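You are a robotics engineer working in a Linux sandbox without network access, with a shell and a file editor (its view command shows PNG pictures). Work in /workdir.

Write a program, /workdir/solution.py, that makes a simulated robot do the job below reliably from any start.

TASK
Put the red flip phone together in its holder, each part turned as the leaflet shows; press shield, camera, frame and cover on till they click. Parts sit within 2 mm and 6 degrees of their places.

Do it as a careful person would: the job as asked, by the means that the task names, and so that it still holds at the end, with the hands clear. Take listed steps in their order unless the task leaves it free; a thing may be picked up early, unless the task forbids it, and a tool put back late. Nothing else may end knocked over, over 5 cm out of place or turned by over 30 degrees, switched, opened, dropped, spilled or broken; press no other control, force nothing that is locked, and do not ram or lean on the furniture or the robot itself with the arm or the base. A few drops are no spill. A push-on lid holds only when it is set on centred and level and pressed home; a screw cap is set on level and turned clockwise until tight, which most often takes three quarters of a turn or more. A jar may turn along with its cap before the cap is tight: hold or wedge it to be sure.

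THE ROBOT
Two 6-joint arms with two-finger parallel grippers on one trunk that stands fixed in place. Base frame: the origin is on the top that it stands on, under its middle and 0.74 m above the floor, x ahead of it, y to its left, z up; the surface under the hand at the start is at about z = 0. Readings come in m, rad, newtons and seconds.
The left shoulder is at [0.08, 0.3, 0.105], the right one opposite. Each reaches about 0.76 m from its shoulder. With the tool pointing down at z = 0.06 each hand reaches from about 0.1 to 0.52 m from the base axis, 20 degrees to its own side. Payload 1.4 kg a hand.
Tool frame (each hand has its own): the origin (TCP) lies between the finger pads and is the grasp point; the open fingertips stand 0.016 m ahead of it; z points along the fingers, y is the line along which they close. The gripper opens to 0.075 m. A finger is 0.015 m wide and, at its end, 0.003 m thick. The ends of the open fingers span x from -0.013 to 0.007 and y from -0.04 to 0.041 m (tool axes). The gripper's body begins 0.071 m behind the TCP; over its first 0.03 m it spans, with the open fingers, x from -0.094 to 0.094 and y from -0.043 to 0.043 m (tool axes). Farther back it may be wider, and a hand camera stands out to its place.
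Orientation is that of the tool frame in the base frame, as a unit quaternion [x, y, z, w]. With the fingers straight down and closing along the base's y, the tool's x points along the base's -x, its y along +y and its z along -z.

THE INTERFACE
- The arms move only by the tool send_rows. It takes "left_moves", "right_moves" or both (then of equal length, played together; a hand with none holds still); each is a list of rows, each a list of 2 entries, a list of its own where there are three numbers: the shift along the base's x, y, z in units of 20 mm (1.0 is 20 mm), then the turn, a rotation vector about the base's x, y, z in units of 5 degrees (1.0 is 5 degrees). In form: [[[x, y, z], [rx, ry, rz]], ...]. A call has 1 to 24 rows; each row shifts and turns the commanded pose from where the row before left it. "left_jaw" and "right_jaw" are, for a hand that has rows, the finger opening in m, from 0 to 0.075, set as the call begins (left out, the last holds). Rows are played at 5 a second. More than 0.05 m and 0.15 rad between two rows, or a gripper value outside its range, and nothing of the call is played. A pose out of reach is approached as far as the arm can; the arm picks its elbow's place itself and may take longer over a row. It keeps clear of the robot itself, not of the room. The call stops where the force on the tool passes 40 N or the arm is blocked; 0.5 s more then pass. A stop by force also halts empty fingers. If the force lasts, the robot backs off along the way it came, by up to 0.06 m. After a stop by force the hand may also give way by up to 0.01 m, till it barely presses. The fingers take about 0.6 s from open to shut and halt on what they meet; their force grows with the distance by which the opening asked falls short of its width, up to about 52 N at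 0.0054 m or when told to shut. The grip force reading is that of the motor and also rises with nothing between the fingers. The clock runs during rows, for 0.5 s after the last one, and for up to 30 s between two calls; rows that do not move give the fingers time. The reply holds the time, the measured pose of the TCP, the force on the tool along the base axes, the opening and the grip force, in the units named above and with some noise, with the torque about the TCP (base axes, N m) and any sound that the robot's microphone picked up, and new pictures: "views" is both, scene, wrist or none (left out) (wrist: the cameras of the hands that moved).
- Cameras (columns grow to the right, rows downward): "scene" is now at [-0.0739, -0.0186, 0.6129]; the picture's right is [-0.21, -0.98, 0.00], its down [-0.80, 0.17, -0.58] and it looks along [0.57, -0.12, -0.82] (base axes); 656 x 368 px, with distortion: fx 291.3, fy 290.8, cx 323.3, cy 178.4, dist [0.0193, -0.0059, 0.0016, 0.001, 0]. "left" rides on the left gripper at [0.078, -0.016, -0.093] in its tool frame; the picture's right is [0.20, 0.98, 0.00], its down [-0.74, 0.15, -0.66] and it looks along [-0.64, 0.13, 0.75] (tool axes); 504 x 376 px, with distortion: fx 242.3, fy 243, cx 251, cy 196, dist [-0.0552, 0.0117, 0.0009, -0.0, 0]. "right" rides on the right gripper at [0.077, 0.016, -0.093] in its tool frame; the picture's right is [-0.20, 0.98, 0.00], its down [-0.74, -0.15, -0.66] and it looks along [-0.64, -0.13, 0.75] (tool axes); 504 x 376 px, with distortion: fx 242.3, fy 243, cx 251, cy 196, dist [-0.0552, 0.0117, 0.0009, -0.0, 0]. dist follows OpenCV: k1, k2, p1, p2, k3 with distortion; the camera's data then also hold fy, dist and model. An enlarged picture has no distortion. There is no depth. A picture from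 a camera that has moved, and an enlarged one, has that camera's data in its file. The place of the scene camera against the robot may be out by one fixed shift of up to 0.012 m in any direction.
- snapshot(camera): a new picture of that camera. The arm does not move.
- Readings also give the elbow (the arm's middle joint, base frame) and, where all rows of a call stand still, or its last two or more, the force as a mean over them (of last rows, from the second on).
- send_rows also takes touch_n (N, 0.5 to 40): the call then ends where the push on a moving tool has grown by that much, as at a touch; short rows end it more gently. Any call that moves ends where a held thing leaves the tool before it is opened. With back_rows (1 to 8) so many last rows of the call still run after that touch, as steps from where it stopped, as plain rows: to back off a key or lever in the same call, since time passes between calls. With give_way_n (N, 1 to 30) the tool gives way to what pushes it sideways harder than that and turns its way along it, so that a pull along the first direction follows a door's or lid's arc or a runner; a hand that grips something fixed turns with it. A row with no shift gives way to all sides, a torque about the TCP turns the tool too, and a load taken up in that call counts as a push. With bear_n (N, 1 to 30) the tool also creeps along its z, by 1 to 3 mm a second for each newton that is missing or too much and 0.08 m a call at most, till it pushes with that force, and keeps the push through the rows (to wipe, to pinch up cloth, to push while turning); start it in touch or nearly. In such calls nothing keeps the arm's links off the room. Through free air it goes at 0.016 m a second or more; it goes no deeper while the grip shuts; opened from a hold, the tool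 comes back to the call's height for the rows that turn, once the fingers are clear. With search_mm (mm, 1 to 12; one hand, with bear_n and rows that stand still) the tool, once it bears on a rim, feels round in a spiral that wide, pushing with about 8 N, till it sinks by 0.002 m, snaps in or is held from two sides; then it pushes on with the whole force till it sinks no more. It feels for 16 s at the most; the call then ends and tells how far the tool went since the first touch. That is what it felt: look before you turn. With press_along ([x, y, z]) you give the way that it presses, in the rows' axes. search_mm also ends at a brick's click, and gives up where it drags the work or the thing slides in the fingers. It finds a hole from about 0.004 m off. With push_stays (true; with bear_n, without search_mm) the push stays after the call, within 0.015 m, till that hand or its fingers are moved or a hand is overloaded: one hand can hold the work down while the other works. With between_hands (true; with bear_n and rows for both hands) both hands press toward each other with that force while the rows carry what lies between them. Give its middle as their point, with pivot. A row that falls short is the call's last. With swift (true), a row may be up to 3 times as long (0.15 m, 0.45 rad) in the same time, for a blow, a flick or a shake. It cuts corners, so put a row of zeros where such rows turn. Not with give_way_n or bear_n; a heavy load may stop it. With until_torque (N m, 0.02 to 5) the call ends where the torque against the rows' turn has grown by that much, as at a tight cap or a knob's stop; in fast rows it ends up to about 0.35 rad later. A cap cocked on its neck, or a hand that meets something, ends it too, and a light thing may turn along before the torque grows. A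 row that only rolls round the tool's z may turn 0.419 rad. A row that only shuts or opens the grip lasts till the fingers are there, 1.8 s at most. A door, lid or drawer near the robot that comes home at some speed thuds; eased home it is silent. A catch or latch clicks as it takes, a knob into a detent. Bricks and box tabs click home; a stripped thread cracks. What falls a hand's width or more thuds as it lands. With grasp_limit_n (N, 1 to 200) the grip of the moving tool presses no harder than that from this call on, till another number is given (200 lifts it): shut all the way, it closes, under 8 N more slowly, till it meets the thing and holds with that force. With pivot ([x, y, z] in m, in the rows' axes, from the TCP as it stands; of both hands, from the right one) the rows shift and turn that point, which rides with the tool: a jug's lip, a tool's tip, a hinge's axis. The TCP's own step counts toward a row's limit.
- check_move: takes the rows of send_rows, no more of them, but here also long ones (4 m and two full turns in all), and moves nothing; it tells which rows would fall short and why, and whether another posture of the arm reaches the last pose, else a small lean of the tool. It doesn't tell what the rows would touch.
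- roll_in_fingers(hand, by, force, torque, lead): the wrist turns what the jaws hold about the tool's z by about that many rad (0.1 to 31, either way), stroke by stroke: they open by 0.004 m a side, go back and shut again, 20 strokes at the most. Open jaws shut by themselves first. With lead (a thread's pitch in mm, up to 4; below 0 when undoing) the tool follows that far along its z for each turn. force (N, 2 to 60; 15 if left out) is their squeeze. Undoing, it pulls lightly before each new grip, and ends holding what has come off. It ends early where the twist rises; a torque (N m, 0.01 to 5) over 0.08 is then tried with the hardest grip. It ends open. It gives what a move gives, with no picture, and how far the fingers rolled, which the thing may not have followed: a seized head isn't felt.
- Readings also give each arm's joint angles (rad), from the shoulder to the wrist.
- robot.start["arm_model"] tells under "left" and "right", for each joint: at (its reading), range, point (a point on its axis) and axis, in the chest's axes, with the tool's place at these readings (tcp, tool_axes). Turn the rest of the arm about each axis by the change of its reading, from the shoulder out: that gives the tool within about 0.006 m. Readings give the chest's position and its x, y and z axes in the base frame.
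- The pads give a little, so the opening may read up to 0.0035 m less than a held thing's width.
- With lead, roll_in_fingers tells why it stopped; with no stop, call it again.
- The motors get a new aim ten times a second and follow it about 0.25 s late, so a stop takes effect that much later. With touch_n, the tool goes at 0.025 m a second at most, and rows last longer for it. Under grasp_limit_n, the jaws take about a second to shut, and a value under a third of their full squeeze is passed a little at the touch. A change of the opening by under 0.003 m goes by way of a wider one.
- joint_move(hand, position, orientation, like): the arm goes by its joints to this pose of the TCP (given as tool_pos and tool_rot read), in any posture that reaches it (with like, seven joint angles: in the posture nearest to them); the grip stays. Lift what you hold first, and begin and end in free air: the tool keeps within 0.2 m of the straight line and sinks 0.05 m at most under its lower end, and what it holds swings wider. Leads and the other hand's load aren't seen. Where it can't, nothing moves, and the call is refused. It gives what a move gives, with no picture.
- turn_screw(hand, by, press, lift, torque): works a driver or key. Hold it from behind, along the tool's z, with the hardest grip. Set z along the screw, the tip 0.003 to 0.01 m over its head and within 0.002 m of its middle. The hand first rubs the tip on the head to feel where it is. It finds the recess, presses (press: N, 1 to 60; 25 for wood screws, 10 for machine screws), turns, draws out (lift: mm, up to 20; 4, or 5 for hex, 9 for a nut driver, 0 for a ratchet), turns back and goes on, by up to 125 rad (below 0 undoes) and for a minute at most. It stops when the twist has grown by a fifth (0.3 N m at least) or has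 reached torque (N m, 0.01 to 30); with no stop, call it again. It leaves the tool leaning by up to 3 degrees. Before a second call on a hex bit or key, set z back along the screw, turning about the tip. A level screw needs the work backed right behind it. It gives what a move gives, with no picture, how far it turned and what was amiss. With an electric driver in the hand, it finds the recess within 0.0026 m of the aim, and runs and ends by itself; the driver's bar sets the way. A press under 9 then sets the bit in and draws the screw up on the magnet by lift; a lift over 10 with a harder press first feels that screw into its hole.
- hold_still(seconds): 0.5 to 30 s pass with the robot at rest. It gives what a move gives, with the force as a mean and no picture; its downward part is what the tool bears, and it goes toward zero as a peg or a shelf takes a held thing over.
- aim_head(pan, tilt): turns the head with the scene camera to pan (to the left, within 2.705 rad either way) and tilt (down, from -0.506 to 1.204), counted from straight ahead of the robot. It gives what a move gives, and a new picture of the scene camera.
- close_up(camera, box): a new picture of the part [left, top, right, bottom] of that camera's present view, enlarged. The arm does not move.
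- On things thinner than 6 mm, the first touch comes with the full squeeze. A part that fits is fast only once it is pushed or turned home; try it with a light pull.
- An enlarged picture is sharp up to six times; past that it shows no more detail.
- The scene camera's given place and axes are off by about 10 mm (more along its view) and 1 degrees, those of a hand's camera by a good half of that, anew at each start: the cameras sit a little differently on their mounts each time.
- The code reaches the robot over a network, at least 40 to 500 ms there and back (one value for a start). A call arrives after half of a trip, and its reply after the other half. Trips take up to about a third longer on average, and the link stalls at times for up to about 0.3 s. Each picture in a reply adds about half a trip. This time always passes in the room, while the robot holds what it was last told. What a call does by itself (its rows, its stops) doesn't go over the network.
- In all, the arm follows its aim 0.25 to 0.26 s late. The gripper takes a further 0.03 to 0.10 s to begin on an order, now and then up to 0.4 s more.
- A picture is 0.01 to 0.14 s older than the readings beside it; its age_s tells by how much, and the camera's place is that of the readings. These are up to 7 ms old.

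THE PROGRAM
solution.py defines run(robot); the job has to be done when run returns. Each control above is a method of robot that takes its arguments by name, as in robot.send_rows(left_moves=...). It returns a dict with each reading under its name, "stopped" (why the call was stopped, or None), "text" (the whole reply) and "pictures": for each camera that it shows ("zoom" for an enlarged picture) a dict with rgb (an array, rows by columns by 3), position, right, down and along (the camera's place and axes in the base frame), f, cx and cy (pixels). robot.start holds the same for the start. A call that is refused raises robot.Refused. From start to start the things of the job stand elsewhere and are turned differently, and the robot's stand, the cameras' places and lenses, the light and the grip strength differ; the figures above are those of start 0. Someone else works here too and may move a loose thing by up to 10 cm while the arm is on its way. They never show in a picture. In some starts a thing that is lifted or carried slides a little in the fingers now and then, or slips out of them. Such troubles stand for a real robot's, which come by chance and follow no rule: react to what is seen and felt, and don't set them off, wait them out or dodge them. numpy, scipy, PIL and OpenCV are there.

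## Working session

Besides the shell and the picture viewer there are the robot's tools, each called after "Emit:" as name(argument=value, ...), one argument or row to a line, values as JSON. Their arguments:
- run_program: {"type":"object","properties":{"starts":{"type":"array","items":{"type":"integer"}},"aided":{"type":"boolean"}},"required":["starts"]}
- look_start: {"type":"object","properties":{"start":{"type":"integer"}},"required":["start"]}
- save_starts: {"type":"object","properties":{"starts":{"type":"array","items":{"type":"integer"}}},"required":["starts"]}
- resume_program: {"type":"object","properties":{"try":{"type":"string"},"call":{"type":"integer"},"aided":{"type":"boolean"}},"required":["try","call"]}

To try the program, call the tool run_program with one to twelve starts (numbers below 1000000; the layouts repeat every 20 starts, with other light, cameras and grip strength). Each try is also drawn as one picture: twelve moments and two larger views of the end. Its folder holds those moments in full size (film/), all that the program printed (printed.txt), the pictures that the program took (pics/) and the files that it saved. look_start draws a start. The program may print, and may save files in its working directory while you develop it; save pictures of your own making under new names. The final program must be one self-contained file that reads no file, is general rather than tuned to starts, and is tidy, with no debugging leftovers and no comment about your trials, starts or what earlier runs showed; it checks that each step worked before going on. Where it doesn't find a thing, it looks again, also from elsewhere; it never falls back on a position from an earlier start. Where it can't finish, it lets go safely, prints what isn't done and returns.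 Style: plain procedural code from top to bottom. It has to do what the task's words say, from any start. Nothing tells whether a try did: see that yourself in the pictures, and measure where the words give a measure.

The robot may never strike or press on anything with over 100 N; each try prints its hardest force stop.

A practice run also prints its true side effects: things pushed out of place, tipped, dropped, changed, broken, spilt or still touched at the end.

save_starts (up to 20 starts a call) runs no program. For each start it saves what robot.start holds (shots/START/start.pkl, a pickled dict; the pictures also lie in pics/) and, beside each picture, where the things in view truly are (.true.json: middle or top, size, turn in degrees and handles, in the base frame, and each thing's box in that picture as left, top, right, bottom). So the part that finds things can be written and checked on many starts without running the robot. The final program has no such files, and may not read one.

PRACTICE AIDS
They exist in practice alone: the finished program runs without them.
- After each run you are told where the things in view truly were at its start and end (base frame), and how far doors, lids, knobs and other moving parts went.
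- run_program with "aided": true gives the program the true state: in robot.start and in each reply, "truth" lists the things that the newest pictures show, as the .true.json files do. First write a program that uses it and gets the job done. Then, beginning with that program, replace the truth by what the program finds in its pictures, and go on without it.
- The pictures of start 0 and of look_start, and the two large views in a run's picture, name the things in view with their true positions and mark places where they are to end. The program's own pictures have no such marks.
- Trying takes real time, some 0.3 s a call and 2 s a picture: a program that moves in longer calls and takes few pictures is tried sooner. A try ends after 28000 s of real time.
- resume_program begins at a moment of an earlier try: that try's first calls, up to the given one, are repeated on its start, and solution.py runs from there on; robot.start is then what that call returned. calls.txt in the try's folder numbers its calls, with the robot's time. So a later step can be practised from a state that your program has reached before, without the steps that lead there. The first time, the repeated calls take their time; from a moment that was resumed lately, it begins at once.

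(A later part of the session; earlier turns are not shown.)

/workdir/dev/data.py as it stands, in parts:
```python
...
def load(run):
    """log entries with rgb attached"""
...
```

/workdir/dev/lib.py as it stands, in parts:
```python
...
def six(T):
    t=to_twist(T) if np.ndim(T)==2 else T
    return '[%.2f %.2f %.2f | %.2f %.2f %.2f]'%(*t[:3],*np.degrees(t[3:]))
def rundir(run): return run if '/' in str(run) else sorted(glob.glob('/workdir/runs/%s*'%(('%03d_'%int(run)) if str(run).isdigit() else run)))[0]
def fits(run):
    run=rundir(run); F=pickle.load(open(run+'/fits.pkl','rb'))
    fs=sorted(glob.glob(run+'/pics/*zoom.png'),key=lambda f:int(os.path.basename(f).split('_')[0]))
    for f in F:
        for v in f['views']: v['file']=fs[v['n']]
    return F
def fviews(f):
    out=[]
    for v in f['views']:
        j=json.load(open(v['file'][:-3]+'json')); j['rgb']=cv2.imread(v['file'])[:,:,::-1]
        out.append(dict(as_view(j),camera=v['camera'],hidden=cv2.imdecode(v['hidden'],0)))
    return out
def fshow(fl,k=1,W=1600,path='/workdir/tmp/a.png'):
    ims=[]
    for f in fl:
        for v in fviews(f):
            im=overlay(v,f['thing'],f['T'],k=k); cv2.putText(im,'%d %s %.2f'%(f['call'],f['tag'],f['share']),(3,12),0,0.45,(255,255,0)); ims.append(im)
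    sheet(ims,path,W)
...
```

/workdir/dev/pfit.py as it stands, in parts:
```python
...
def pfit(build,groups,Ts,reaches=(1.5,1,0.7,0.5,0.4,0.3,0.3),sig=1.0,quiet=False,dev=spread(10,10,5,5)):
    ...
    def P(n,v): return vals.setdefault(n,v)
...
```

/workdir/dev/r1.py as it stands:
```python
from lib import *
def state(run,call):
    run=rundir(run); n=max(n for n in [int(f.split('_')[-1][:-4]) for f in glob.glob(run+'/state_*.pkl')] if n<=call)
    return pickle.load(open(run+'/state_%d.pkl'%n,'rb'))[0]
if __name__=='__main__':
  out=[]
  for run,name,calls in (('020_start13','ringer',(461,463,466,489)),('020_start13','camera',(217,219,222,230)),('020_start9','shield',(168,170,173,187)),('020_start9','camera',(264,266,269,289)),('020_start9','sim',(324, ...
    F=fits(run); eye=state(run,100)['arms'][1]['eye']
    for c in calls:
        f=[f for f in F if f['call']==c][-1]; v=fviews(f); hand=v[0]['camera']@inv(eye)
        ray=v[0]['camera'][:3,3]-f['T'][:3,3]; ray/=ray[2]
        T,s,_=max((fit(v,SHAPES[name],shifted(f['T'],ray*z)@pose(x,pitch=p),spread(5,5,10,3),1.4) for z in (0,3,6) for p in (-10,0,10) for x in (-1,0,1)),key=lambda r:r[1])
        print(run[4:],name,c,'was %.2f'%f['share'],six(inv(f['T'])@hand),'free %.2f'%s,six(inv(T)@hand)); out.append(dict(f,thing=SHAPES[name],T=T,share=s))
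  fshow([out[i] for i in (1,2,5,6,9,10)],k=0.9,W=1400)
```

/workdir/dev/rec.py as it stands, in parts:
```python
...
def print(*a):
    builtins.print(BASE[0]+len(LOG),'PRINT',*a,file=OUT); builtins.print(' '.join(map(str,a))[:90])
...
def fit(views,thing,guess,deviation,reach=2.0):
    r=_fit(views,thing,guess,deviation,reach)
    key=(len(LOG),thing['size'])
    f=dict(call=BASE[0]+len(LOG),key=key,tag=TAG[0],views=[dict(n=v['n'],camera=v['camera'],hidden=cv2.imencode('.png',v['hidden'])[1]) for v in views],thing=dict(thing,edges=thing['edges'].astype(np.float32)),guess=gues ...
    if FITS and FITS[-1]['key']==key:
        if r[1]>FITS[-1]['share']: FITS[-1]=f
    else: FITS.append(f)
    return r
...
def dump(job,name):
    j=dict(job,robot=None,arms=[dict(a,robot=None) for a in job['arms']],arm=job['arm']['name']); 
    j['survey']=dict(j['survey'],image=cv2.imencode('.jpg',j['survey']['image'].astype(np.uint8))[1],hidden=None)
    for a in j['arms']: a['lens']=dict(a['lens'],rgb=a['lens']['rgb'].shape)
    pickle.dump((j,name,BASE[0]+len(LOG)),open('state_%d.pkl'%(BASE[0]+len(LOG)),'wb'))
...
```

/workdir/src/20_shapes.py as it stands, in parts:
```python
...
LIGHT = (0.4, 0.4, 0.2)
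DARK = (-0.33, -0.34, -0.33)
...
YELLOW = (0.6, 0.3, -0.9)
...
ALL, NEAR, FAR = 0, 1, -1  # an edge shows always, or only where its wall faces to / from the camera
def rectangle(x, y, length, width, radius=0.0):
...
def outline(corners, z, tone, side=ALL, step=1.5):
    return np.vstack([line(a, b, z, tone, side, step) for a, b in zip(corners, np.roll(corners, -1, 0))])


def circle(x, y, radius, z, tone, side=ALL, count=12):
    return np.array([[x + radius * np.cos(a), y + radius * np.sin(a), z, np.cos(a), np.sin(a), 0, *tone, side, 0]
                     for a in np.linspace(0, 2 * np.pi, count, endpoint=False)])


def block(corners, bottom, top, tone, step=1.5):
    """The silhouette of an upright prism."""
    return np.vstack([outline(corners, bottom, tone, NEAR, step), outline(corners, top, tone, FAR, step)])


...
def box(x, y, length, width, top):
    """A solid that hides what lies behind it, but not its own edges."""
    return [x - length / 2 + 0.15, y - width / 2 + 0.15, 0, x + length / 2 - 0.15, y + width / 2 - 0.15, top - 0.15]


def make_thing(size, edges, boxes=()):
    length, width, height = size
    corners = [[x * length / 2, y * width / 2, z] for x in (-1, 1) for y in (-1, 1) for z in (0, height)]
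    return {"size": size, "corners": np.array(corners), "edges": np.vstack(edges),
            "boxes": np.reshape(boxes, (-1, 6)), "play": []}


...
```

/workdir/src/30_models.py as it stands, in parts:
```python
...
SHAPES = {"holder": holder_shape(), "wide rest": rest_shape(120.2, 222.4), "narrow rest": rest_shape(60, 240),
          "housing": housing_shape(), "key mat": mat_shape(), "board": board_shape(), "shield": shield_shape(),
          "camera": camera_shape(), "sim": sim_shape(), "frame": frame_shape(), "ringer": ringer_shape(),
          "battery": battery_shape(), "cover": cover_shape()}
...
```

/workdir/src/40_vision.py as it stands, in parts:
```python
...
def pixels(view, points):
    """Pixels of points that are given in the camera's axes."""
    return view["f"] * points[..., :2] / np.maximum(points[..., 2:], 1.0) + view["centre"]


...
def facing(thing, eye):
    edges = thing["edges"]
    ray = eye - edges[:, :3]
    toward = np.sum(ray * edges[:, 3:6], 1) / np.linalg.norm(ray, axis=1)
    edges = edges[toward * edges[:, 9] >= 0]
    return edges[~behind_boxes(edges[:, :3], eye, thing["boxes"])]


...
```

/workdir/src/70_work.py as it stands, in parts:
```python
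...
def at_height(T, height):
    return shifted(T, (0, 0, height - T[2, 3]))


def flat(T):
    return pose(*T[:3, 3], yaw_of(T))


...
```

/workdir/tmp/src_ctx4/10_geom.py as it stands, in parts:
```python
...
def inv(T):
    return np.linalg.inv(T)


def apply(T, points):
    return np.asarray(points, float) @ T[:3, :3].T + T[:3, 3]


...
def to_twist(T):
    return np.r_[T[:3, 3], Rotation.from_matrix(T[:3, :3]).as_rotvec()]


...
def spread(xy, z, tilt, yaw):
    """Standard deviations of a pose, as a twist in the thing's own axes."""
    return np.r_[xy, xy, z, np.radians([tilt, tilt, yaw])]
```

View /workdir/tmp/a.png

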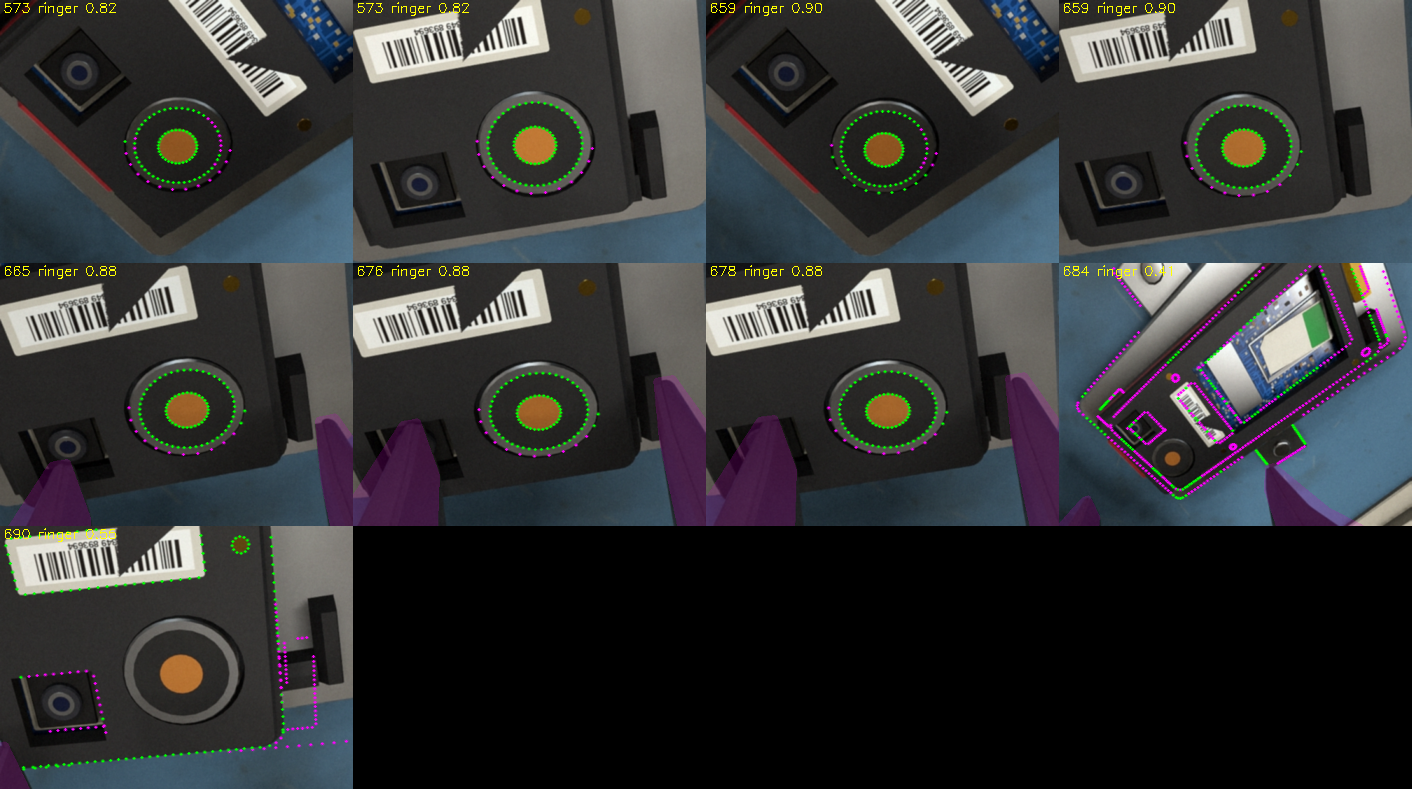

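```bash
cd /workdir/dev && cat > w1.py <<'E'
from lib import *
from r1 import state
for s in (2,15,23,24,36,28,30):
    run=rundir('023_start%d'%s) if s!=2 else '/workdir/runs/023_start2'
    L=pickle.load(open(run+'/log.pkl','rb')); n=0; last=-99
    for i,d in enumerate(L):
        if 'out of reach' in d['text'] and i>last+25:
            last=i; a='left' if 'left_moves' in d['args'] else 'right'
            prev=[p for p in L[:i] if a+'_joint angles' in p][-1]
            J=state(run,i+1); arm=J['arms'][a=='right']
            print(s,i+1,d['tag'],a,'j4 before %.1f'%np.degrees(1.536-prev[a+'_joint angles'][4]),'range',np.round(arm['range'][3],3),'held',six(inv(J['held'])) if J['held'] is not None else None,'holder',J['holder'][:2,3].round(), 'skew',np.degrees(Rotation.from_matrix(arm['skew']).as_rotvec()).round(1))
E
python3 w1.py; cd ..; for s in 2 9 15 21 23 24 28 30 36 39; do echo "-- $s: $(grep -E "heard|== done" runs/023_start$s/out.txt | sed -E "s/.*== done ([a-z]+).*/|\1|/; s/^([0-9]+).*heard: ([a-z, ]+).*/\1:\2/" | tr '\n' ' ' | cut -c1-520)"; done
```

```text
2 392 frame right j4 before 16.0 range [-1.54  1.54] held None holder [263. -79.] skew [-1.4 -2.3 -0. ]
2 418 frame right j4 before 17.5 range [-1.54  1.54] held None holder [263. -79.] skew [-1.4 -2.3 -0. ]
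2 446 frame right j4 before 0.4 range [-1.54  1.54] held None holder [263. -79.] skew [-1.4 -2.3 -0. ]
15 263 camera right j4 before 8.1 range [-1.54  1.54] held [-4.43 -0.18 -1.64 | -2.56 -13.63 0.99] holder [353.  79.] skew [-0.4 -0.2 -0. ]
15 295 camera right j4 before 8.5 range [-1.54  1.54] held [-4.42 -0.16 -1.62 | -3.10 -14.22 -0.04] holder [353.  79.] skew [-1.1 -0.2 -0. ]
15 331 camera right j4 before 8.0 range [-1.54  1.54] held [-4.42 -0.15 -1.61 | -3.35 -14.21 -0.53] holder [353.  79.] skew [-1.  -0.2 -0. ]
23 384 ringer right j4 before 5.0 range [-1.54  1.54] held [-3.65 0.02 1.78 | -9.81 -3.66 0.60] holder [374. -17.] skew [-1.5  3.8  0.1]
23 414 ringer right j4 before 4.4 range [-1.54  1.54] held [-3.64 0.01 1.75 | -10.16 -3.51 0.63] holder [374. -17.] skew [-3.7  2.5 -0. ]
24 346 camera right j4 before 5.8 range [-1.54  1.54] held [-1.60 -0.30 1.05 | -5.15 -5.61 0.03] holder [368.  27.] skew [0.8 1.9 0. ]
24 373 camera right j4 before 5.3 range [-1.54  1.54] held [-1.62 -0.26 1.09 | -4.94 -5.85 -0.64] holder [368.  27.] skew [-0.3  2.5  0. ]
36 241 camera right j4 before 7.3 range [-1.54  1.54] held [-2.50 -0.26 -0.33 | -1.10 -7.05 0.30] holder [308.  79.] skew [ 0.1 -0.9 -0. ]
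36 280 camera right j4 before 5.1 range [-1.54  1.54] held [-2.53 -0.31 0.36 | -5.11 -7.95 -2.92] holder [308.  79.] skew [-0.4 -0.3 -0. ]
36 316 camera right j4 before 5.5 range [-1.54  1.54] held [-2.53 -0.30 0.30 | -4.19 -8.82 -2.89] holder [308.  79.] skew [-0.4 -0.  -0. ]
36 343 camera right j4 before 6.5 range [-1.54  1.54] held [-2.61 -0.46 0.45 | -6.49 -7.80 -3.35] holder [308.  79.] skew [-0.5 -0.3 -0. ]
36 385 camera right j4 before 5.8 range [-1.54  1.54] held [-2.64 -0.35 0.67 | -6.51 -6.21 -3.77] holder [308.  79.] skew [-0.4 -0.3 -0. ]
28 253 camera right j4 before 14.1 range [-1.54  1.54] held [-3.55 0.09 -0.44 | 1.20 -13.29 -0.70] holder [368.  81.] skew [-1.3  1.3  0. ]
28 790 frame left j4 before 8.8 range [-1.54  1.54] held [-0.09 0.15 1.46 | -0.10 -4.12 0.14] holder [368.  81.] skew [ 2.   0.1 -0. ]
28 823 frame left j4 before 4.3 range [-1.54  1.54] held [-0.55 0.09 4.32 | 1.26 12.83 0.31] holder [368.  81.] skew [ 2.9  0.1 -0. ]
28 864 frame left j4 before 3.1 range [-1.54  1.54] held [-0.54 0.06 4.33 | 0.99 12.85 0.25] holder [368.  81.] skew [ 3.   0.2 -0. ]
30 1600 cover left j4 before 1.9 range [-1.54  1.54] held [-1.80 0.29 0.57 | 0.09 -4.18 0.30] holder [272.  36.] skew [3.6 0.3 0. ]
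30 1626 cover left j4 before 2.4 range [-1.54  1.54] held [-2.95 0.18 6.29 | -1.44 34.26 0.01] holder [272.  36.] skew [ 3.2 -0.2  0. ]
-- 2: |housing| |key| |board| 234:snap |shield| 288:snap |camera| |sim| 
-- 9: |housing| |key| |board| 240:snap |shield| 277:snap |camera| |sim| 562:pop 584:snap |frame| |ringer| 671:pop 674:snap |battery| 828:snap |cover| 
-- 15: |housing| |key| |board| 230:snap |shield| 
-- 21: |housing| |key| |board| 336:snap |shield| 424:snap |camera| |sim| 547:snap |frame| |ringer| |battery| 722:snap |cover| 
-- 23: |housing| |key| |board| 199:snap |shield| 264:snap |camera| |sim| 351:snap |frame| 
-- 24: |housing| |key| |board| 324:snap |shield| 419:snap |camera| |sim| 508:snap 511:pop, pop |frame| 563:snap, snap |ringer| |battery| 658:snap |cover| 
-- 28: |housing| |key| |board| 202:snap |shield| 289:snap |camera| |sim| 
-- 30: |housing| |key| |board| 182:pop 529:pop 532:snap |shield| 622:snap |camera| |sim| 1212:snap |frame| |ringer| |battery| 
-- 36: |housing| |key| |board| 210:snap 213:pop |shield| 
-- 39: |housing| |key| |board| 297:snap |shield| 383:snap |camera| |sim| 517:snap |frame| |ringer| |battery| 782:snap |cover| 
```

```bash
cd /workdir/dev && cat grips.py | head -30; cat > w2.py <<'E'
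from lib import *
from r1 import state
import re
for name in ('shield','camera','sim','ringer'):
  for run in sorted(glob.glob('/workdir/runs/023_*')):
    lines=open(run+'/out.txt').read().split('\n'); F=None
    for i,l in enumerate(lines):
        w=l.split()
        if len(w)>2 and w[1]=='shut' and ' raw ' in lines[i+1] and 'bias' not in ' '.join(lines[i-9:i]):
            F=F or fits(run); c=int(w[0]); f=[f for f in F if f['call']==c-1]
            if not f or f[-1]['tag']!=name: continue
            f=f[-1]; v=fviews(f); eye=state(run,100)['arms'][1]['eye']; hand=v[0]['camera']@inv(eye)
            T,s,_=fit(v,SHAPES[name],f['T'],spread(5,5,0.01,3),1)
            g=[f for f in F if f['call']==c+2][-1]; vv=fviews(g); h2=vv[0]['camera']@inv(eye)
            T2,s2,_=fit(vv,SHAPES[name],g['T'],spread(9,9,9,3),1)
            print(name[:3],run[-2:],'pre',(inv(f['T'])@hand)[[0,2],3].round(1),'free',(inv(T)@hand)[[0,2],3].round(1),'%.2f'%s,'shut',np.array(re.findall(r'-?\d+\.\d+',l)[1:4:2],float).round(1),'held free',six(inv(T2)@h2),'%.2f'%s2)
E
python3 w2.py
```

```text
import sys,glob,re,numpy as np
R={}
for d in sorted(glob.glob('/workdir/runs/%s_*'%sys.argv[1]),key=lambda d:int(d.split('start')[-1])):
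    L=open(d+'/out.txt').read().split('\n'); names=['hou','key','boa','shi','cam','sim','fra','rin','bat','cov']; k=0
    num=lambda l:[float(x) for x in re.findall(r'-?\d+\.\d+',l)]
    for i,l in enumerate(L):
        if '== done' in l: k+=1
        if ' shut ' in l and 'PRINT' not in l:
            s=num(l); r=[m for m in L[i+1:i+3] if ' raw ' in m]; h=[m for m in L[i+1:i+4] if ' held ' in m and 'thing' not in m]
            t='%s %3s %4s w%.1f shut x%.1f y%.1f z%.1f p%.0f dz%.1f %s'%(names[k],d.split('start')[-1],l.split()[0],s[0],*s[1:4],s[5],s[7],l.split()[-2])
            if r: r=num(r[0]); t+=' | raw %.2f dx%.1f y%.1f dz%.1f r%.1f dp%.1f'%(r[0],r[1]-s[1],r[2],r[3]-s[3],r[4]-s[4],r[5]-s[5])
            if h: t+=' | z%.1f'%num(h[0])[3]
            R.setdefault(k,[]).append(t)
for k in sorted(R):
    if len(sys.argv)<3 or R[k][0][:3] in sys.argv[2:]: print('\n'.join(R[k]))
shi 15 pre [12.2 -2.8] free [11.8 -2.3] 0.88 shut [-3.6  3.8] held free [11.39 -7.36 -3.34 | -6.56 -16.33 22.06] 1.00
shi t2 pre [-3.9  1.2] free [-5.6  3.1] 0.97 shut [-3.  -0.4] held free [-3.34 0.46 -0.70 | 3.61 -5.13 -0.59] 1.00
shi 21 pre [-5.7  1.3] free [-7.2  3. ] 0.99 shut [-5.1  0.2] held free [-5.89 0.45 -0.54 | 3.13 -8.91 0.11] 1.00
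shi 23 pre [-5.2  1.3] free [-6.6  2.8] 0.93 shut [-4.7 -0.6] held free [-5.87 0.09 -0.01 | -3.39 -5.05 0.18] 0.99
shi 24 pre [-4.7  1.2] free [-6.6  3.2] 0.93 shut [-3.   1.2] held free [-6.52 0.17 -0.46 | -0.37 -7.38 1.09] 0.99
shi 28 pre [-3.8  1.4] free [-5.9  3.2] 0.97 shut [-3.1  0.3] held free [-4.44 0.36 0.17 | 0.70 -14.85 0.06] 0.99
shi 30 pre [-4.1  1.7] free [-5.3  3. ] 0.93 shut [-3.3  0.4] held free [-5.11 0.18 0.28 | -0.59 -5.33 -0.14] 1.00
shi 36 pre [-4.   2.1] free [-5.6  3.7] 0.97 shut [-3.6  0.7] held free [-4.76 0.32 0.63 | 0.13 -10.62 0.51] 0.99
shi 39 pre [-4.8  1.9] free [-6.1  3.4] 0.89 shut [-4.9 -1. ] held free [-6.63 0.42 -1.62 | 3.70 -4.82 -0.24] 1.00
shi t9 pre [-3.5  1.5] free [-4.9  3.2] 0.93 shut [-4.  -1.4] held free [-6.23 0.96 -2.96 | 10.33 -4.54 0.07] 1.00
cam 15 pre [-4.6  2.4] free [-8.3  5.3] 0.89 shut [-4.4  0.9] held free [-9.01 0.82 2.26 | -2.93 -13.25 0.66] 1.00
cam t2 pre [-3.6  3.4] free [-5.6  5.6] 0.96 shut [-2.6  2.1] held free [-4.80 0.51 2.91 | -5.88 -3.19 -0.16] 1.00
cam 21 pre [-4.9  2.9] free [-6.1  4.3] 0.88 shut [-4.8  0.8] held free [-6.42 0.60 2.40 | 2.97 -7.12 -0.92] 1.00
cam 23 pre [-3.9  3.5] free [-5.7  5.4] 0.99 shut [-3.3  1.4] held free [-5.99 -0.01 -0.25 | -4.12 1.37 -1.34] 0.99
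cam 24 pre [-3.3  2.8] free [-5.4  5.3] 0.99 shut [-1.6  2.8] held free [-3.70 0.41 3.65 | -5.53 -5.47 -0.26] 0.99
cam 28 pre [-3.2  2.9] free [-5.   4.5] 0.97 shut [-3.5  1.7] held free [-6.67 0.84 2.55 | 1.50 -13.17 -0.47] 1.00
cam 30 pre [-2.4  3.1] free [-3.7  4.6] 0.99 shut [-1.4  1.1] held free [-3.63 0.31 2.13 | -5.55 -3.17 -1.26] 1.00
cam 36 pre [-3.3  3.4] free [-4.7  4.8] 0.89 shut [-2.5  2. ] held free [-5.49 0.60 2.95 | -1.33 -6.91 0.08] 1.00
cam 39 pre [-4.2  2.8] free [-5.5  4.3] 0.99 shut [-3.2  1.4] held free [-5.70 0.42 2.37 | -2.89 -3.69 -0.79] 1.00
cam t9 pre [-3.1  2.3] free [-4.7  4.3] 0.98 shut [-2.3  1.8] held free [-4.25 0.27 3.93 | 1.96 -3.67 -1.75] 1.00
sim t2 pre [-3.2  0.1] free [-3.2  0.2] 0.85 shut [-2.9 -1.3] held free [-3.69 0.03 -2.14 | 2.44 -2.75 0.35] 0.91
sim 21 pre [-3.6 -0.5] free [-3.5 -0.6] 1.00 shut [-3.9 -3.1] held free [-4.78 0.26 -4.00 | 1.82 -3.03 -0.86] 1.00
sim 23 pre [-3.8  0.3] free [-4.   0.4] 0.89 shut [-2.4 -0.7] held free [-3.11 0.37 -1.86 | 9.55 -3.54 0.43] 0.87
sim 24 pre [-3.5 -0.7] free [-3.8 -0.3] 0.86 shut [-3.8 -4.2] held free [-4.11 -0.03 -4.86 | 0.61 -2.91 0.96] 1.00
sim 28 pre [-3.4 -0.1] free [-3.6  0.1] 0.84 shut [-1.8 -1.4] held free [-3.12 0.08 -1.89 | -2.40 -5.44 -0.10] 1.00
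sim 30 pre [-3.5 -0.7] free [-3.6 -0.6] 0.88 shut [-4.7 -3.2] held free [-6.14 0.87 -4.76 | 9.05 3.28 -1.90] 0.88
sim 39 pre [-2.6 -0.1] free [-2.7 -0. ] 0.91 shut [-3.8 -2.4] held free [-3.89 -0.37 -3.63 | -7.40 -2.97 -0.07] 0.88
sim t9 pre [-4.4 -0.2] free [-4.5  0. ] 0.91 shut [-5. -3.] held free [-5.68 0.43 -4.91 | 6.24 -3.40 0.16] 1.00
rin 21 pre [-2.4  2.8] free [-2.4  2.8] 0.98 shut [-1.2  1.1] held free [-1.12 0.09 0.87 | 0.16 -9.70 0.16] 0.97
rin 23 pre [-3.6  2.1] free [-3.7  2.2] 0.98 shut [-3.7  1.6] held free [-2.90 -0.23 0.95 | -9.89 -3.75 0.60] 1.00
rin 24 pre [-2.9  3.1] free [-3.1  3.3] 0.98 shut [-3.2  0.8] held free [-3.91 0.92 -1.88 | 12.27 -9.62 -0.94] 0.95
rin 30 pre [-4.  3.] free [-4.1  3.1] 0.96 shut [-3.5  1.2] held free [-3.63 0.07 0.80 | -1.24 -3.60 -0.06] 1.00
rin 39 pre [-3.1  2.8] free [-3.2  2.9] 0.98 shut [-3.2  1.7] held free [-3.51 0.06 1.39 | -1.05 -3.96 0.07] 1.00
rin t9 pre [-2.3  2.6] free [-2.4  2.7] 0.98 shut [-2.9  1. ] held free [-2.98 -0.04 0.39 | -1.57 -3.48 0.16] 1.00
```

```bash
cd /workdir && f=$(ls shots/0/pics/*scene*.true.json | head -1); python3 -c "
import json,sys
j=json.load(open('$f'))
for t in (j if isinstance(j,list) else j.get('things',j)): print({k:v for k,v in t.items() if k not in('box',)})
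" | cut -c1-330; grep "== done" runs/020_start13/out.txt | cut -c1-150
```

```text
{'name': 'flip phone housing', 'centre': [0.221, 0.077, 0.007], 'size': [0.052, 0.112, 0.013], 'yaw': 175.0, 'tilt': 0, 'foot_top_z': [0.0, 0.013]}
{'name': 'key mat', 'centre': [0.397, 0.161, 0.015], 'size': [0.042, 0.066, 0.004], 'yaw': -99.0, 'tilt': 0, 'foot_top_z': [0.013, 0.017]}
{'name': 'circuit board', 'centre': [0.41, 0.24, 0.015], 'size': [0.046, 0.1, 0.004], 'yaw': -99.0, 'tilt': 0, 'foot_top_z': [0.013, 0.017]}
{'name': 'sim card', 'centre': [0.376, -0.192, 0.013], 'size': [0.015, 0.025, 0.001], 'yaw': -89.0, 'tilt': 0, 'foot_top_z': [0.013, 0.014]}
{'name': 'ringer', 'centre': [0.377, -0.242, 0.015], 'size': [0.02, 0.02, 0.004], 'yaw': -89.0, 'tilt': 0, 'foot_top_z': [0.013, 0.017]}
{'name': 'flat battery', 'centre': [0.378, -0.301, 0.016], 'size': [0.034, 0.05, 0.006], 'yaw': -89.0, 'tilt': 0, 'foot_top_z': [0.013, 0.019]}
{'name': 'shield can', 'centre': [0.374, -0.099, 0.014], 'size': [0.023, 0.019, 0.003], 'yaw': -89.0, 'tilt': 0, 'foot_top_z': [0.013, 0.016]}
{'name': 'camera module', 'centre': [0.375, -0.147, 0.016], 'size': [0.011, 0.011, 0.006], 'yaw': -89.0, 'tilt': 0, 'foot_top_z': [0.013, 0.019]}
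{'name': 'middle frame', 'centre': [0.123, -0.116, 0.005], 'size': [0.052, 0.106, 0.009], 'yaw': 134.0, 'tilt': 0, 'foot_top_z': [0.0, 0.009]}
{'name': 'battery cover', 'centre': [0.423, 0.323, 0.015], 'size': [0.052, 0.106, 0.004], 'yaw': -99.0, 'tilt': 0, 'foot_top_z': [0.013, 0.017]}
{'name': 'wide parts rest', 'centre': [0.41, 0.24, 0.007], 'size': [0.222, 0.12, 0.013], 'yaw': -99.0, 'tilt': 0, 'foot_top_z': [0.0, 0.013]}
{'name': 'narrow parts rest', 'centre': [0.376, -0.203, 0.007], 'size': [0.24, 0.06, 0.013], 'yaw': -89.0, 'tilt': 0, 'foot_top_z': [0.0, 0.013]}
{'name': 'case hood', 'centre': [0.41, 0.565, 0.04], 'size': [0.072, 0.05, 0.081], 'yaw': -90.0, 'tilt': 0, 'foot_top_z': [0.0, 0.081]}
{'name': 'leaflet', 'centre': [0.621, 0.039, 0.133], 'size': [0.42, 0.193, 0.265], 'yaw': -89.0, 'tilt': 0, 'foot_top_z': [0.0, 0.265]}
{'name': 'board rest', 'centre': [0.46, 0.675, 0.007], 'size': [0.076, 0.056, 0.013], 'yaw': -90.0, 'tilt': 0, 'foot_top_z': [0.0, 0.013]}
64 == done housing wall 160 cpu 20 sim 93.2
107 == done key mat wall 241 cpu 25 sim 146.1
148 == done board wall 317 cpu 28 sim 195.7
210 == done shield wall 423 cpu 36 sim 280.4
321 == done camera wall 652 cpu 48 sim 427.6
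382 == done sim wall 794 cpu 55 sim 508.1
454 == done frame wall 931 cpu 78 sim 619.8
931 == done ringer wall 1791 cpu 115 sim 1339.8
965 == done battery wall 1853 cpu 118 sim 1382.6
1012 == done cover wall 1928 cpu 122 sim 1446.1
```

```bash
cd /workdir/dev && cat > w3.py <<'E'
from lib import *
R={}; P={}
for run in sorted(glob.glob('/workdir/runs/023_*')):
    lines=open(run+'/out.txt').read().split('\n'); F=fits(run)
    for i,l in enumerate(lines):
        w=l.split()
        if '== done' in l:
            c=int(w[0]); f=[f for f in F if f['call']==c and len(f['views'])==2]
            if not f: continue
            f=f[-1]; name=f['tag']; V=fviews(f)
            T0=fit(V,SHAPES[name],f['T'],spread(5,5,8,3),1)[0]
            for v in V:
                T,s,_=fit([v],SHAPES[name],T0,spread(9,9,0.01,0.01),1)
                if s>0.6: R.setdefault(name,[]).append([T[2,3],T0[2,3],T0[0,3],T0[1,3],*np.degrees(to_twist(T0)[3:5])])
        if len(w)>2 and w[1]=='shut' and ' raw ' in lines[i+1] and 'bias' not in ' '.join(lines[i-9:i]):
            c=int(w[0]); f=[f for f in F if f['call']==c-1]
            if not f: continue
            f=f[-1]; name=f['tag']
            if max(f['thing']['size'])<200: continue
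            V=fviews(f); T,s,_=fit(V,SHAPES[name],f['T'],spread(9,9,0.01,3),1); T2=fit(V,SHAPES[name],f['T'],spread(9,9,9,3),1)[0]
            P.setdefault(name,[]).append([(inv(f['T'])@T)[2,3],(inv(f['T'])@T2)[2,3],*np.degrees(to_twist(inv(f['T'])@T2)[3:5])])
mad=lambda a:1.5*np.median(np.abs(a-np.median(a,0)),0)
for n in R: a=np.array(R[n]); print('seated',n,len(a),np.median(a,0),mad(a))
for n in P: a=np.array(P[n]); print('rest',n,len(a),np.median(a,0),mad(a))
E
python3 w3.py
```

```text
seated housing 20 [-0.17 -0.05 -0.18 -0.17 -0.12  0.25] [0.16 0.04 0.3  0.25 0.08 0.05]
seated key mat 20 [ 0.32  0.18 -0.27  0.04  0.02 -0.25] [0.21 0.05 0.13 0.28 0.08 0.09]
seated board 20 [ 0.42  0.07  0.14  0.07 -1.02 -0.09] [0.17 0.11 0.11 0.48 0.51 0.28]
seated shield 20 [-0.4   0.07 -0.08  0.01  0.01  3.4 ] [0.55 0.23 0.13 0.03 0.17 0.28]
seated camera 15 [ 0.85  0.31 -0.34 -0.2  -1.89  2.11] [1.99 0.06 0.14 0.06 0.47 0.51]
seated sim 16 [-0.53  0.3   0.15 -0.02 -0.86  0.79] [0.65 0.33 0.06 0.53 0.23 0.17]
seated frame 11 [-0.35 -0.33  0.03 -0.13 -0.03 -0.22] [0.32 0.18 0.26 0.66 0.22 0.1 ]
seated ringer 9 [ 0.06  0.47  0.08 -0.17  0.06  0.77] [0.21 0.27 0.18 0.38 0.25 0.21]
seated battery 10 [-0.6  -0.26  0.36  0.03  0.02 -1.12] [0.66 0.06 0.12 0.19 0.1  0.59]
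seated cover 8 [-0.03 -0.47  0.02  0.39 -0.34 -0.16] [0.45 0.09 0.05 0.26 0.13 0.03]
rest key mat 10 [ 0.06 -0.06 -0.12 -0.22] [0.04 0.08 0.05 0.08]
rest board 10 [ 0.11  0.14 -0.15  0.04] [0.05 0.13 0.54 0.03]
rest shield 10 [-1.64 -1.16  0.34  1.08] [0.26 0.34 0.4  0.35]
rest camera 10 [-1.78 -1.94 -0.9   0.46] [0.47 0.53 1.26 0.38]
rest sim 8 [-0.16 -0.4   0.44 -0.57] [0.12 0.11 0.16 0.2 ]
rest ringer 6 [-0.09 -0.2   0.36 -0.25] [0.07 0.07 0.07 0.15]
rest battery 5 [ 0.02 -0.01  0.03 -0.07] [0.01 0.07 0.01 0.04]
rest cover 4 [ 0.03  0.07 -0.18  0.04] [0.01 0.04 0.15 0.03]
```

```bash
cd /workdir/dev && cat pfit.py; cat > w4.py <<'E'
from lib import *
out=[]
for r in ('023_start21','023_start28'):
    run=rundir(r); lines=open(run+'/out.txt').read().split('\n'); F=fits(run)
    for name in ('shield','camera'):
        for i,l in enumerate(lines):
            w=l.split()
            if '== done '+name in l: out.append([f for f in F if f['call']==int(w[0]) and len(f['views'])==2][-1])
            if len(w)>2 and w[1]=='shut' and r[-1]=='1':
                out+=[f for f in F if f['call'] in (int(w[0])-1,int(w[0])+2) and f['tag']==name]
fshow(out[:6],k=0.9,W=1850)
E
python3 w4.py
```

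```text
from lib import *
def mos(vs):
    return as_view(mosaic([dict(rgb=v['image'].astype(np.uint8),f=v['f'],cx=v['centre'][0],cy=v['centre'][1],position=v['camera'][:3,3]/1000,right=v['camera'][:3,0],down=v['camera'][:3,1],along=v['camera'][:3,2]) for v in vs]))
def pfit(build,groups,Ts,reaches=(1.5,1,0.7,0.5,0.4,0.3,0.3),sig=1.0,quiet=False,dev=spread(10,10,5,5)):
    vals={}
    def P(n,v): return vals.setdefault(n,v)
    build(P); names=list(vals); init=dict(vals); n=len(names); G=list(Ts); Ts=list(Ts)
    for reach in reaches:
        th=build(P); E=th['edges']; D=[]
        for k in names:
            for eps in (1e-4,-1e-4):
                vals[k]+=eps; E2=build(P)['edges']; vals[k]-=eps
                if len(E2)==len(E): break
            D.append((E2[:,:3]-E[:,:3])/eps)
        D=np.array(D); th2=dict(th,edges=np.c_[E,np.arange(len(E))])
        H=np.zeros((n+6*len(Ts),)*2); g=np.zeros(len(H)); st=[]
        for i,vs in enumerate(groups):
            Ts[i],sh,_=fit(vs,th,Ts[i],dev,reach); rr=[]
            for v in vs:
                e=visible(v,th2,Ts[i])
                if not len(e): continue
                f,nr,ok,sc=match_edges(v,e,Ts[i],reach); err,J=edge_errors(v,e,Ts[i],f,nr)
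                w=ok*np.maximum(1-(err/np.maximum(1.3*reach*sc,1.5))**2,0)**2/0.5**2
                A=np.zeros((len(e),len(H))); A[:,:n]=np.einsum('knc,nc->nk',D[:,e[:,11].astype(int)],J[:,:3]); A[:,n+6*i:n+6*i+6]=J
                H+=A.T@(A*w[:,None]); g+=A.T@(w*err); rr+=list(np.abs(err/sc)[ok])
            st.append('%.2f/%.3f'%(sh,np.median(rr) if rr else 9))
            H[n+6*i:n+6*i+6,n+6*i:n+6*i+6]+=np.diag(1/dev**2)
        H[:n,:n]+=np.eye(n)/sig**2; g[:n]+=np.array([init[k]-vals[k] for k in names])/sig**2
        d=np.linalg.solve(H,g); C=np.sqrt(np.diag(np.linalg.inv(H)))
        for j,k in enumerate(names): vals[k]+=d[j]
        for i in range(len(Ts)): Ts[i]=Ts[i]@from_twist(d[n+6*i:n+6*i+6])
    if not quiet:
        print('  ',' '.join(st)); print('  ',' '.join('%s=%.2f%s'%(k,vals[k],'(%.2f)'%c if c>0.05 else '') for k,c in zip(names,C)))
    return build(P),Ts,vals
```

View /workdir/tmp/a.png

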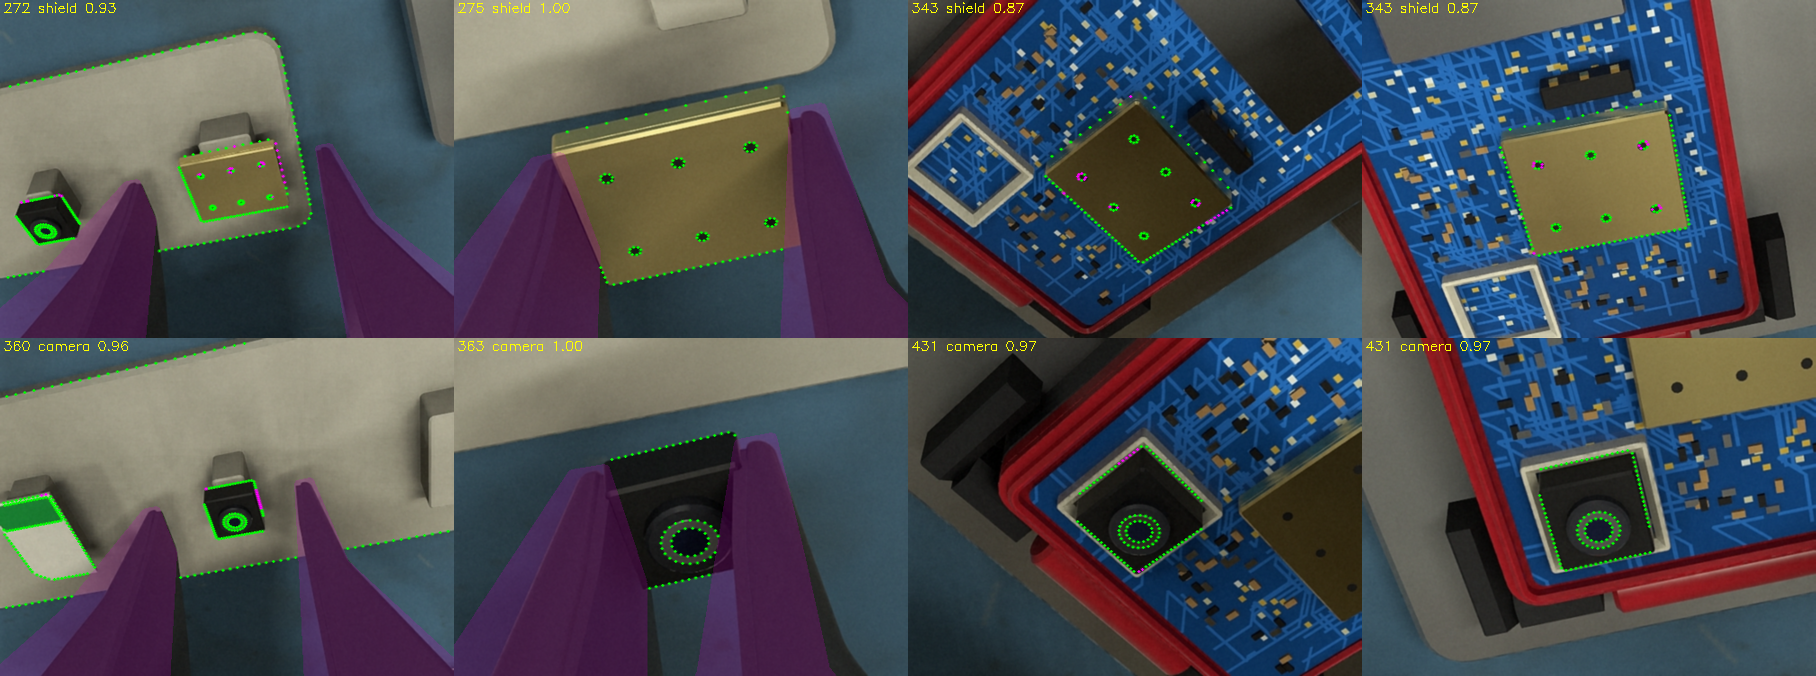

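```bash
cd /workdir/dev && cat > w5.py <<'E'
from pfit import *
from r1 import state
import re
G={n:dict(rest=[],seat=[],held=[]) for n in ('shield','camera')}
for run in sorted(glob.glob('/workdir/runs/023_*')):
    lines=open(run+'/out.txt').read().split('\n'); F=fits(run); eye=state(run,100)['arms'][1]['eye']
    for i,l in enumerate(lines):
        w=l.split()
        if '== done' in l and w[3] in G:
            f=[f for f in F if f['call']==int(w[0]) and len(f['views'])==2][-1]
            if abs(f['T'][2,3])<0.5: G[w[3]]['seat'].append((fviews(f),at_height(flat(f['T']),0)))
        if len(w)>2 and w[1]=='shut' and ' raw ' in lines[i+1] and 'bias' not in ' '.join(lines[i-9:i]):
            c=int(w[0])
            for cc in (c-1,c-3):
                f=[f for f in F if f['call']==cc]
                if not f or f[-1]['tag'] not in G or max(f[-1]['thing']['size'])<200: continue
                f=f[-1]; V=fviews(f); th=f['thing']; e=th['edges']; k=2 if f['tag']=='shield' else 1
                T,s,_=fit(V,dict(th,edges=e[(e[:,10]==0)|(e[:,10]>k)]),f['T'],spread(5,5,0.5,2),1)
                ray=f['T'][:3,3]-V[0]['camera'][:3,3]; n=T[:3,2]; T2=T.copy(); T2[:3,3]=f['T'][:3,3]+ray*((T[:3,3]-f['T'][:3,3])@n)/(ray@n)
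                if s>0.6: G[f['tag']]['rest'].append((V,T2))
                if cc==c-1:
                    g=[g for g in F if g['call']==c+2][-1]; vv=fviews(g)
                    G[f['tag']]['held'].append((vv,g['T'],vv[0]['camera']@inv(eye),np.array(re.findall(r'-?\d+\.\d+',l)[1:7],float)))
                    print(f['tag'][:3],'%.2f'%s,'%.1f'%(inv(f['T'])@T2)[2,3],end='; ')
pickle.dump(G,open('/tmp/G.pkl','wb'))
E
python3 w5.py; cat > w6.py <<'E'
from pfit import *
G=pickle.load(open('/tmp/G.pkl','rb'))
def shield(P):
    return make_thing((19, 23, 3), [
        outline(rectangle(0,0,P('L',18.9),P('W',22.6)), P('zt',3), YELLOW, FAR, 0.8), outline(rectangle(0,0,P('L',18.9),P('W',22.6)), P('zb',0), YELLOW, NEAR, 2),
        *[circle(P('hx',5.23) * i, P('hy',7.2) * j, P('r',0.6), P('zh',3), DARK, count=8) for i in (-1, 1) for j in (-1, 0, 1)]],[box(0, 0, 18.4, 22.1, 2.5)])
def camera(P):
    return make_thing((11, 11, 6), [block(rectangle(0, 0, P('L',10.87), P('L',10.87)), P('zb',0), P('zt',4.55), DARK, 0.6),
        circle(0, 0, P('r1',2.4), P('zl',6.1), LIGHT, count=24), circle(0, 0, P('r2',1.55), P('zl',6.1), DARK, count=16)], [box(0, 0, 10.4, 10.4, 4)])
for n,b,data in (('shield',shield,G['shield']['rest']),('shield',shield,G['shield']['seat']),('shield',shield,G['shield']['rest']+G['shield']['seat']),('camera',camera,G['camera']['rest'])):
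    th,Ts,v=pfit(b,[d[0] for d in data],[d[1] for d in data],reaches=(1,0.7,0.5,0.4,0.3),dev=spread(3,0.002,0.002,3),quiet=True)
    print('\n',n,len(data),{k:round(float(x),2) for k,x in v.items()})
    D=[]
    for V,T,hand,shut in G[n]['held']:
        T,s,_=fit(V,th,T,spread(9,9,9,3),1); t=to_twist(inv(T)@hand); D.append(np.r_[t[:3],np.degrees(t[3:])]-shut)
    D=np.array(D); print(' held-shut',np.median(D,0),1.5*np.median(np.abs(D-np.median(D,0)),0))
E
python3 w6.py
```

```text
shi 1.00 0.3; cam 0.94 -0.0; shi 0.99 0.1; cam 0.99 0.0; shi 1.00 0.2; cam 0.99 0.1; shi 1.00 0.1; cam 0.95 0.3; shi 0.98 0.1; cam 0.99 0.3; shi 0.96 0.3; cam 0.99 0.0; shi 0.99 0.1; cam 0.97 0.3; shi 0.99 0.3; cam 0.96 0.1; shi 1.00 0.1; cam 0.99 0.2; shi 1.00 0.1; cam 0.99 0.1; 
 shield 20 {'L': 19.69, 'W': 22.82, 'zt': 1.17, 'zb': -0.97, 'hx': 5.14, 'hy': 7.2, 'r': 0.52, 'zh': 1.71}
 held-shut [-1.3   0.76 -1.95  1.09 -1.18  0.44] [1.48 0.67 0.68 3.27 1.03 0.63]

 shield 8 {'L': 18.6, 'W': 22.6, 'zt': 2.85, 'zb': 0.12, 'hx': 4.99, 'hy': 7.0, 'r': 0.57, 'zh': 3.2}
 held-shut [ 0.16  0.65 -1.6   0.25  0.52  0.02] [0.91 0.86 0.61 4.16 0.3  0.41]

 shield 28 {'L': 18.52, 'W': 22.53, 'zt': 2.94, 'zb': 0.01, 'hx': 5.0, 'hy': 7.01, 'r': 0.56, 'zh': 3.18}
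 held-shut [ 0.13  0.66 -1.58  0.3   0.18  0.08] [0.95 0.85 0.62 4.11 0.28 0.46]

 camera 20 {'L': 10.71, 'zb': 0.99, 'zt': 5.18, 'r1': 2.37, 'zl': 6.73, 'r2': 1.47}
 held-shut [ 0.35 -0.12 -1.45 -2.99  0.28 -0.66] [0.27 0.8  0.27 3.52 0.36 0.71]
```

```bash
cd /workdir/dev && cat > w6.py <<'E'
from pfit import *
G=pickle.load(open('/tmp/G.pkl','rb'))
for V,T in G['camera']['seat']:
    for v in V:
        e=outline(rectangle(0,0,11,11),0,DARK,NEAR,0.3); e=facing(make_thing((1,1,1),[e]),(inv(T)@v['camera'])[:3,3])
        for p in pixels(v,apply(inv(v['camera'])@T,e[:,:3])): cv2.circle(v['hidden'],(int(p[0]),int(p[1])),9,1,-1)
def camera(P):
    return make_thing((11, 11, 6), [block(rectangle(0, 0, P('L',10.87), P('L',10.87)), 0, P('zt',4.55), DARK, 0.6),
        circle(0, 0, P('r1',2.4), P('zl',6.1), LIGHT, count=24), circle(0, 0, P('r2',1.55), P('zl',6.1), DARK, count=16)], [box(0, 0, 10.4, 10.4, 4)])
for n,b,data in (('camera',camera,G['camera']['rest']),('camera',camera,G['camera']['rest']+G['camera']['seat'])):
    th,Ts,v=pfit(b,[d[0] for d in data],[d[1] for d in data],reaches=(1,0.7,0.5,0.4,0.3),dev=spread(3,0.002,0.002,3),quiet=True)
    print('\n',n,len(data),{k:round(float(x),2) for k,x in v.items()},np.array([T[:2,3] for T in Ts[20:]]).T)
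    D=[]
    for V,T,hand,shut in G[n]['held']:
        T,s,_=fit(V,th,T,spread(9,9,9,3),1); t=to_twist(inv(T)@hand); D.append(np.r_[t[:3],np.degrees(t[3:])]-shut)
    D=np.array(D); print(' held-shut',np.median(D,0),1.5*np.median(np.abs(D-np.median(D,0)),0))
E
python3 w6.py
```

```text
 camera 20 {'L': 10.81, 'zt': 4.24, 'r1': 2.39, 'zl': 5.8, 'r2': 1.48} []
 held-shut [-0.47  0.1  -1.53 -2.99  0.28 -0.67] [0.29 0.74 0.27 3.53 0.36 0.72]

 camera 26 {'L': 10.85, 'zt': 4.51, 'r1': 2.36, 'zl': 6.12, 'r2': 1.5} [[-0.04  0.03  0.01  0.24 -0.03 -0.06]
 [-0.01  0.    0.2  -0.01  0.01 -0.01]]
 held-shut [-2.17  0.62  0.81 -2.5   1.36 -0.33] [0.62 0.57 0.26 4.26 0.36 0.73]
```

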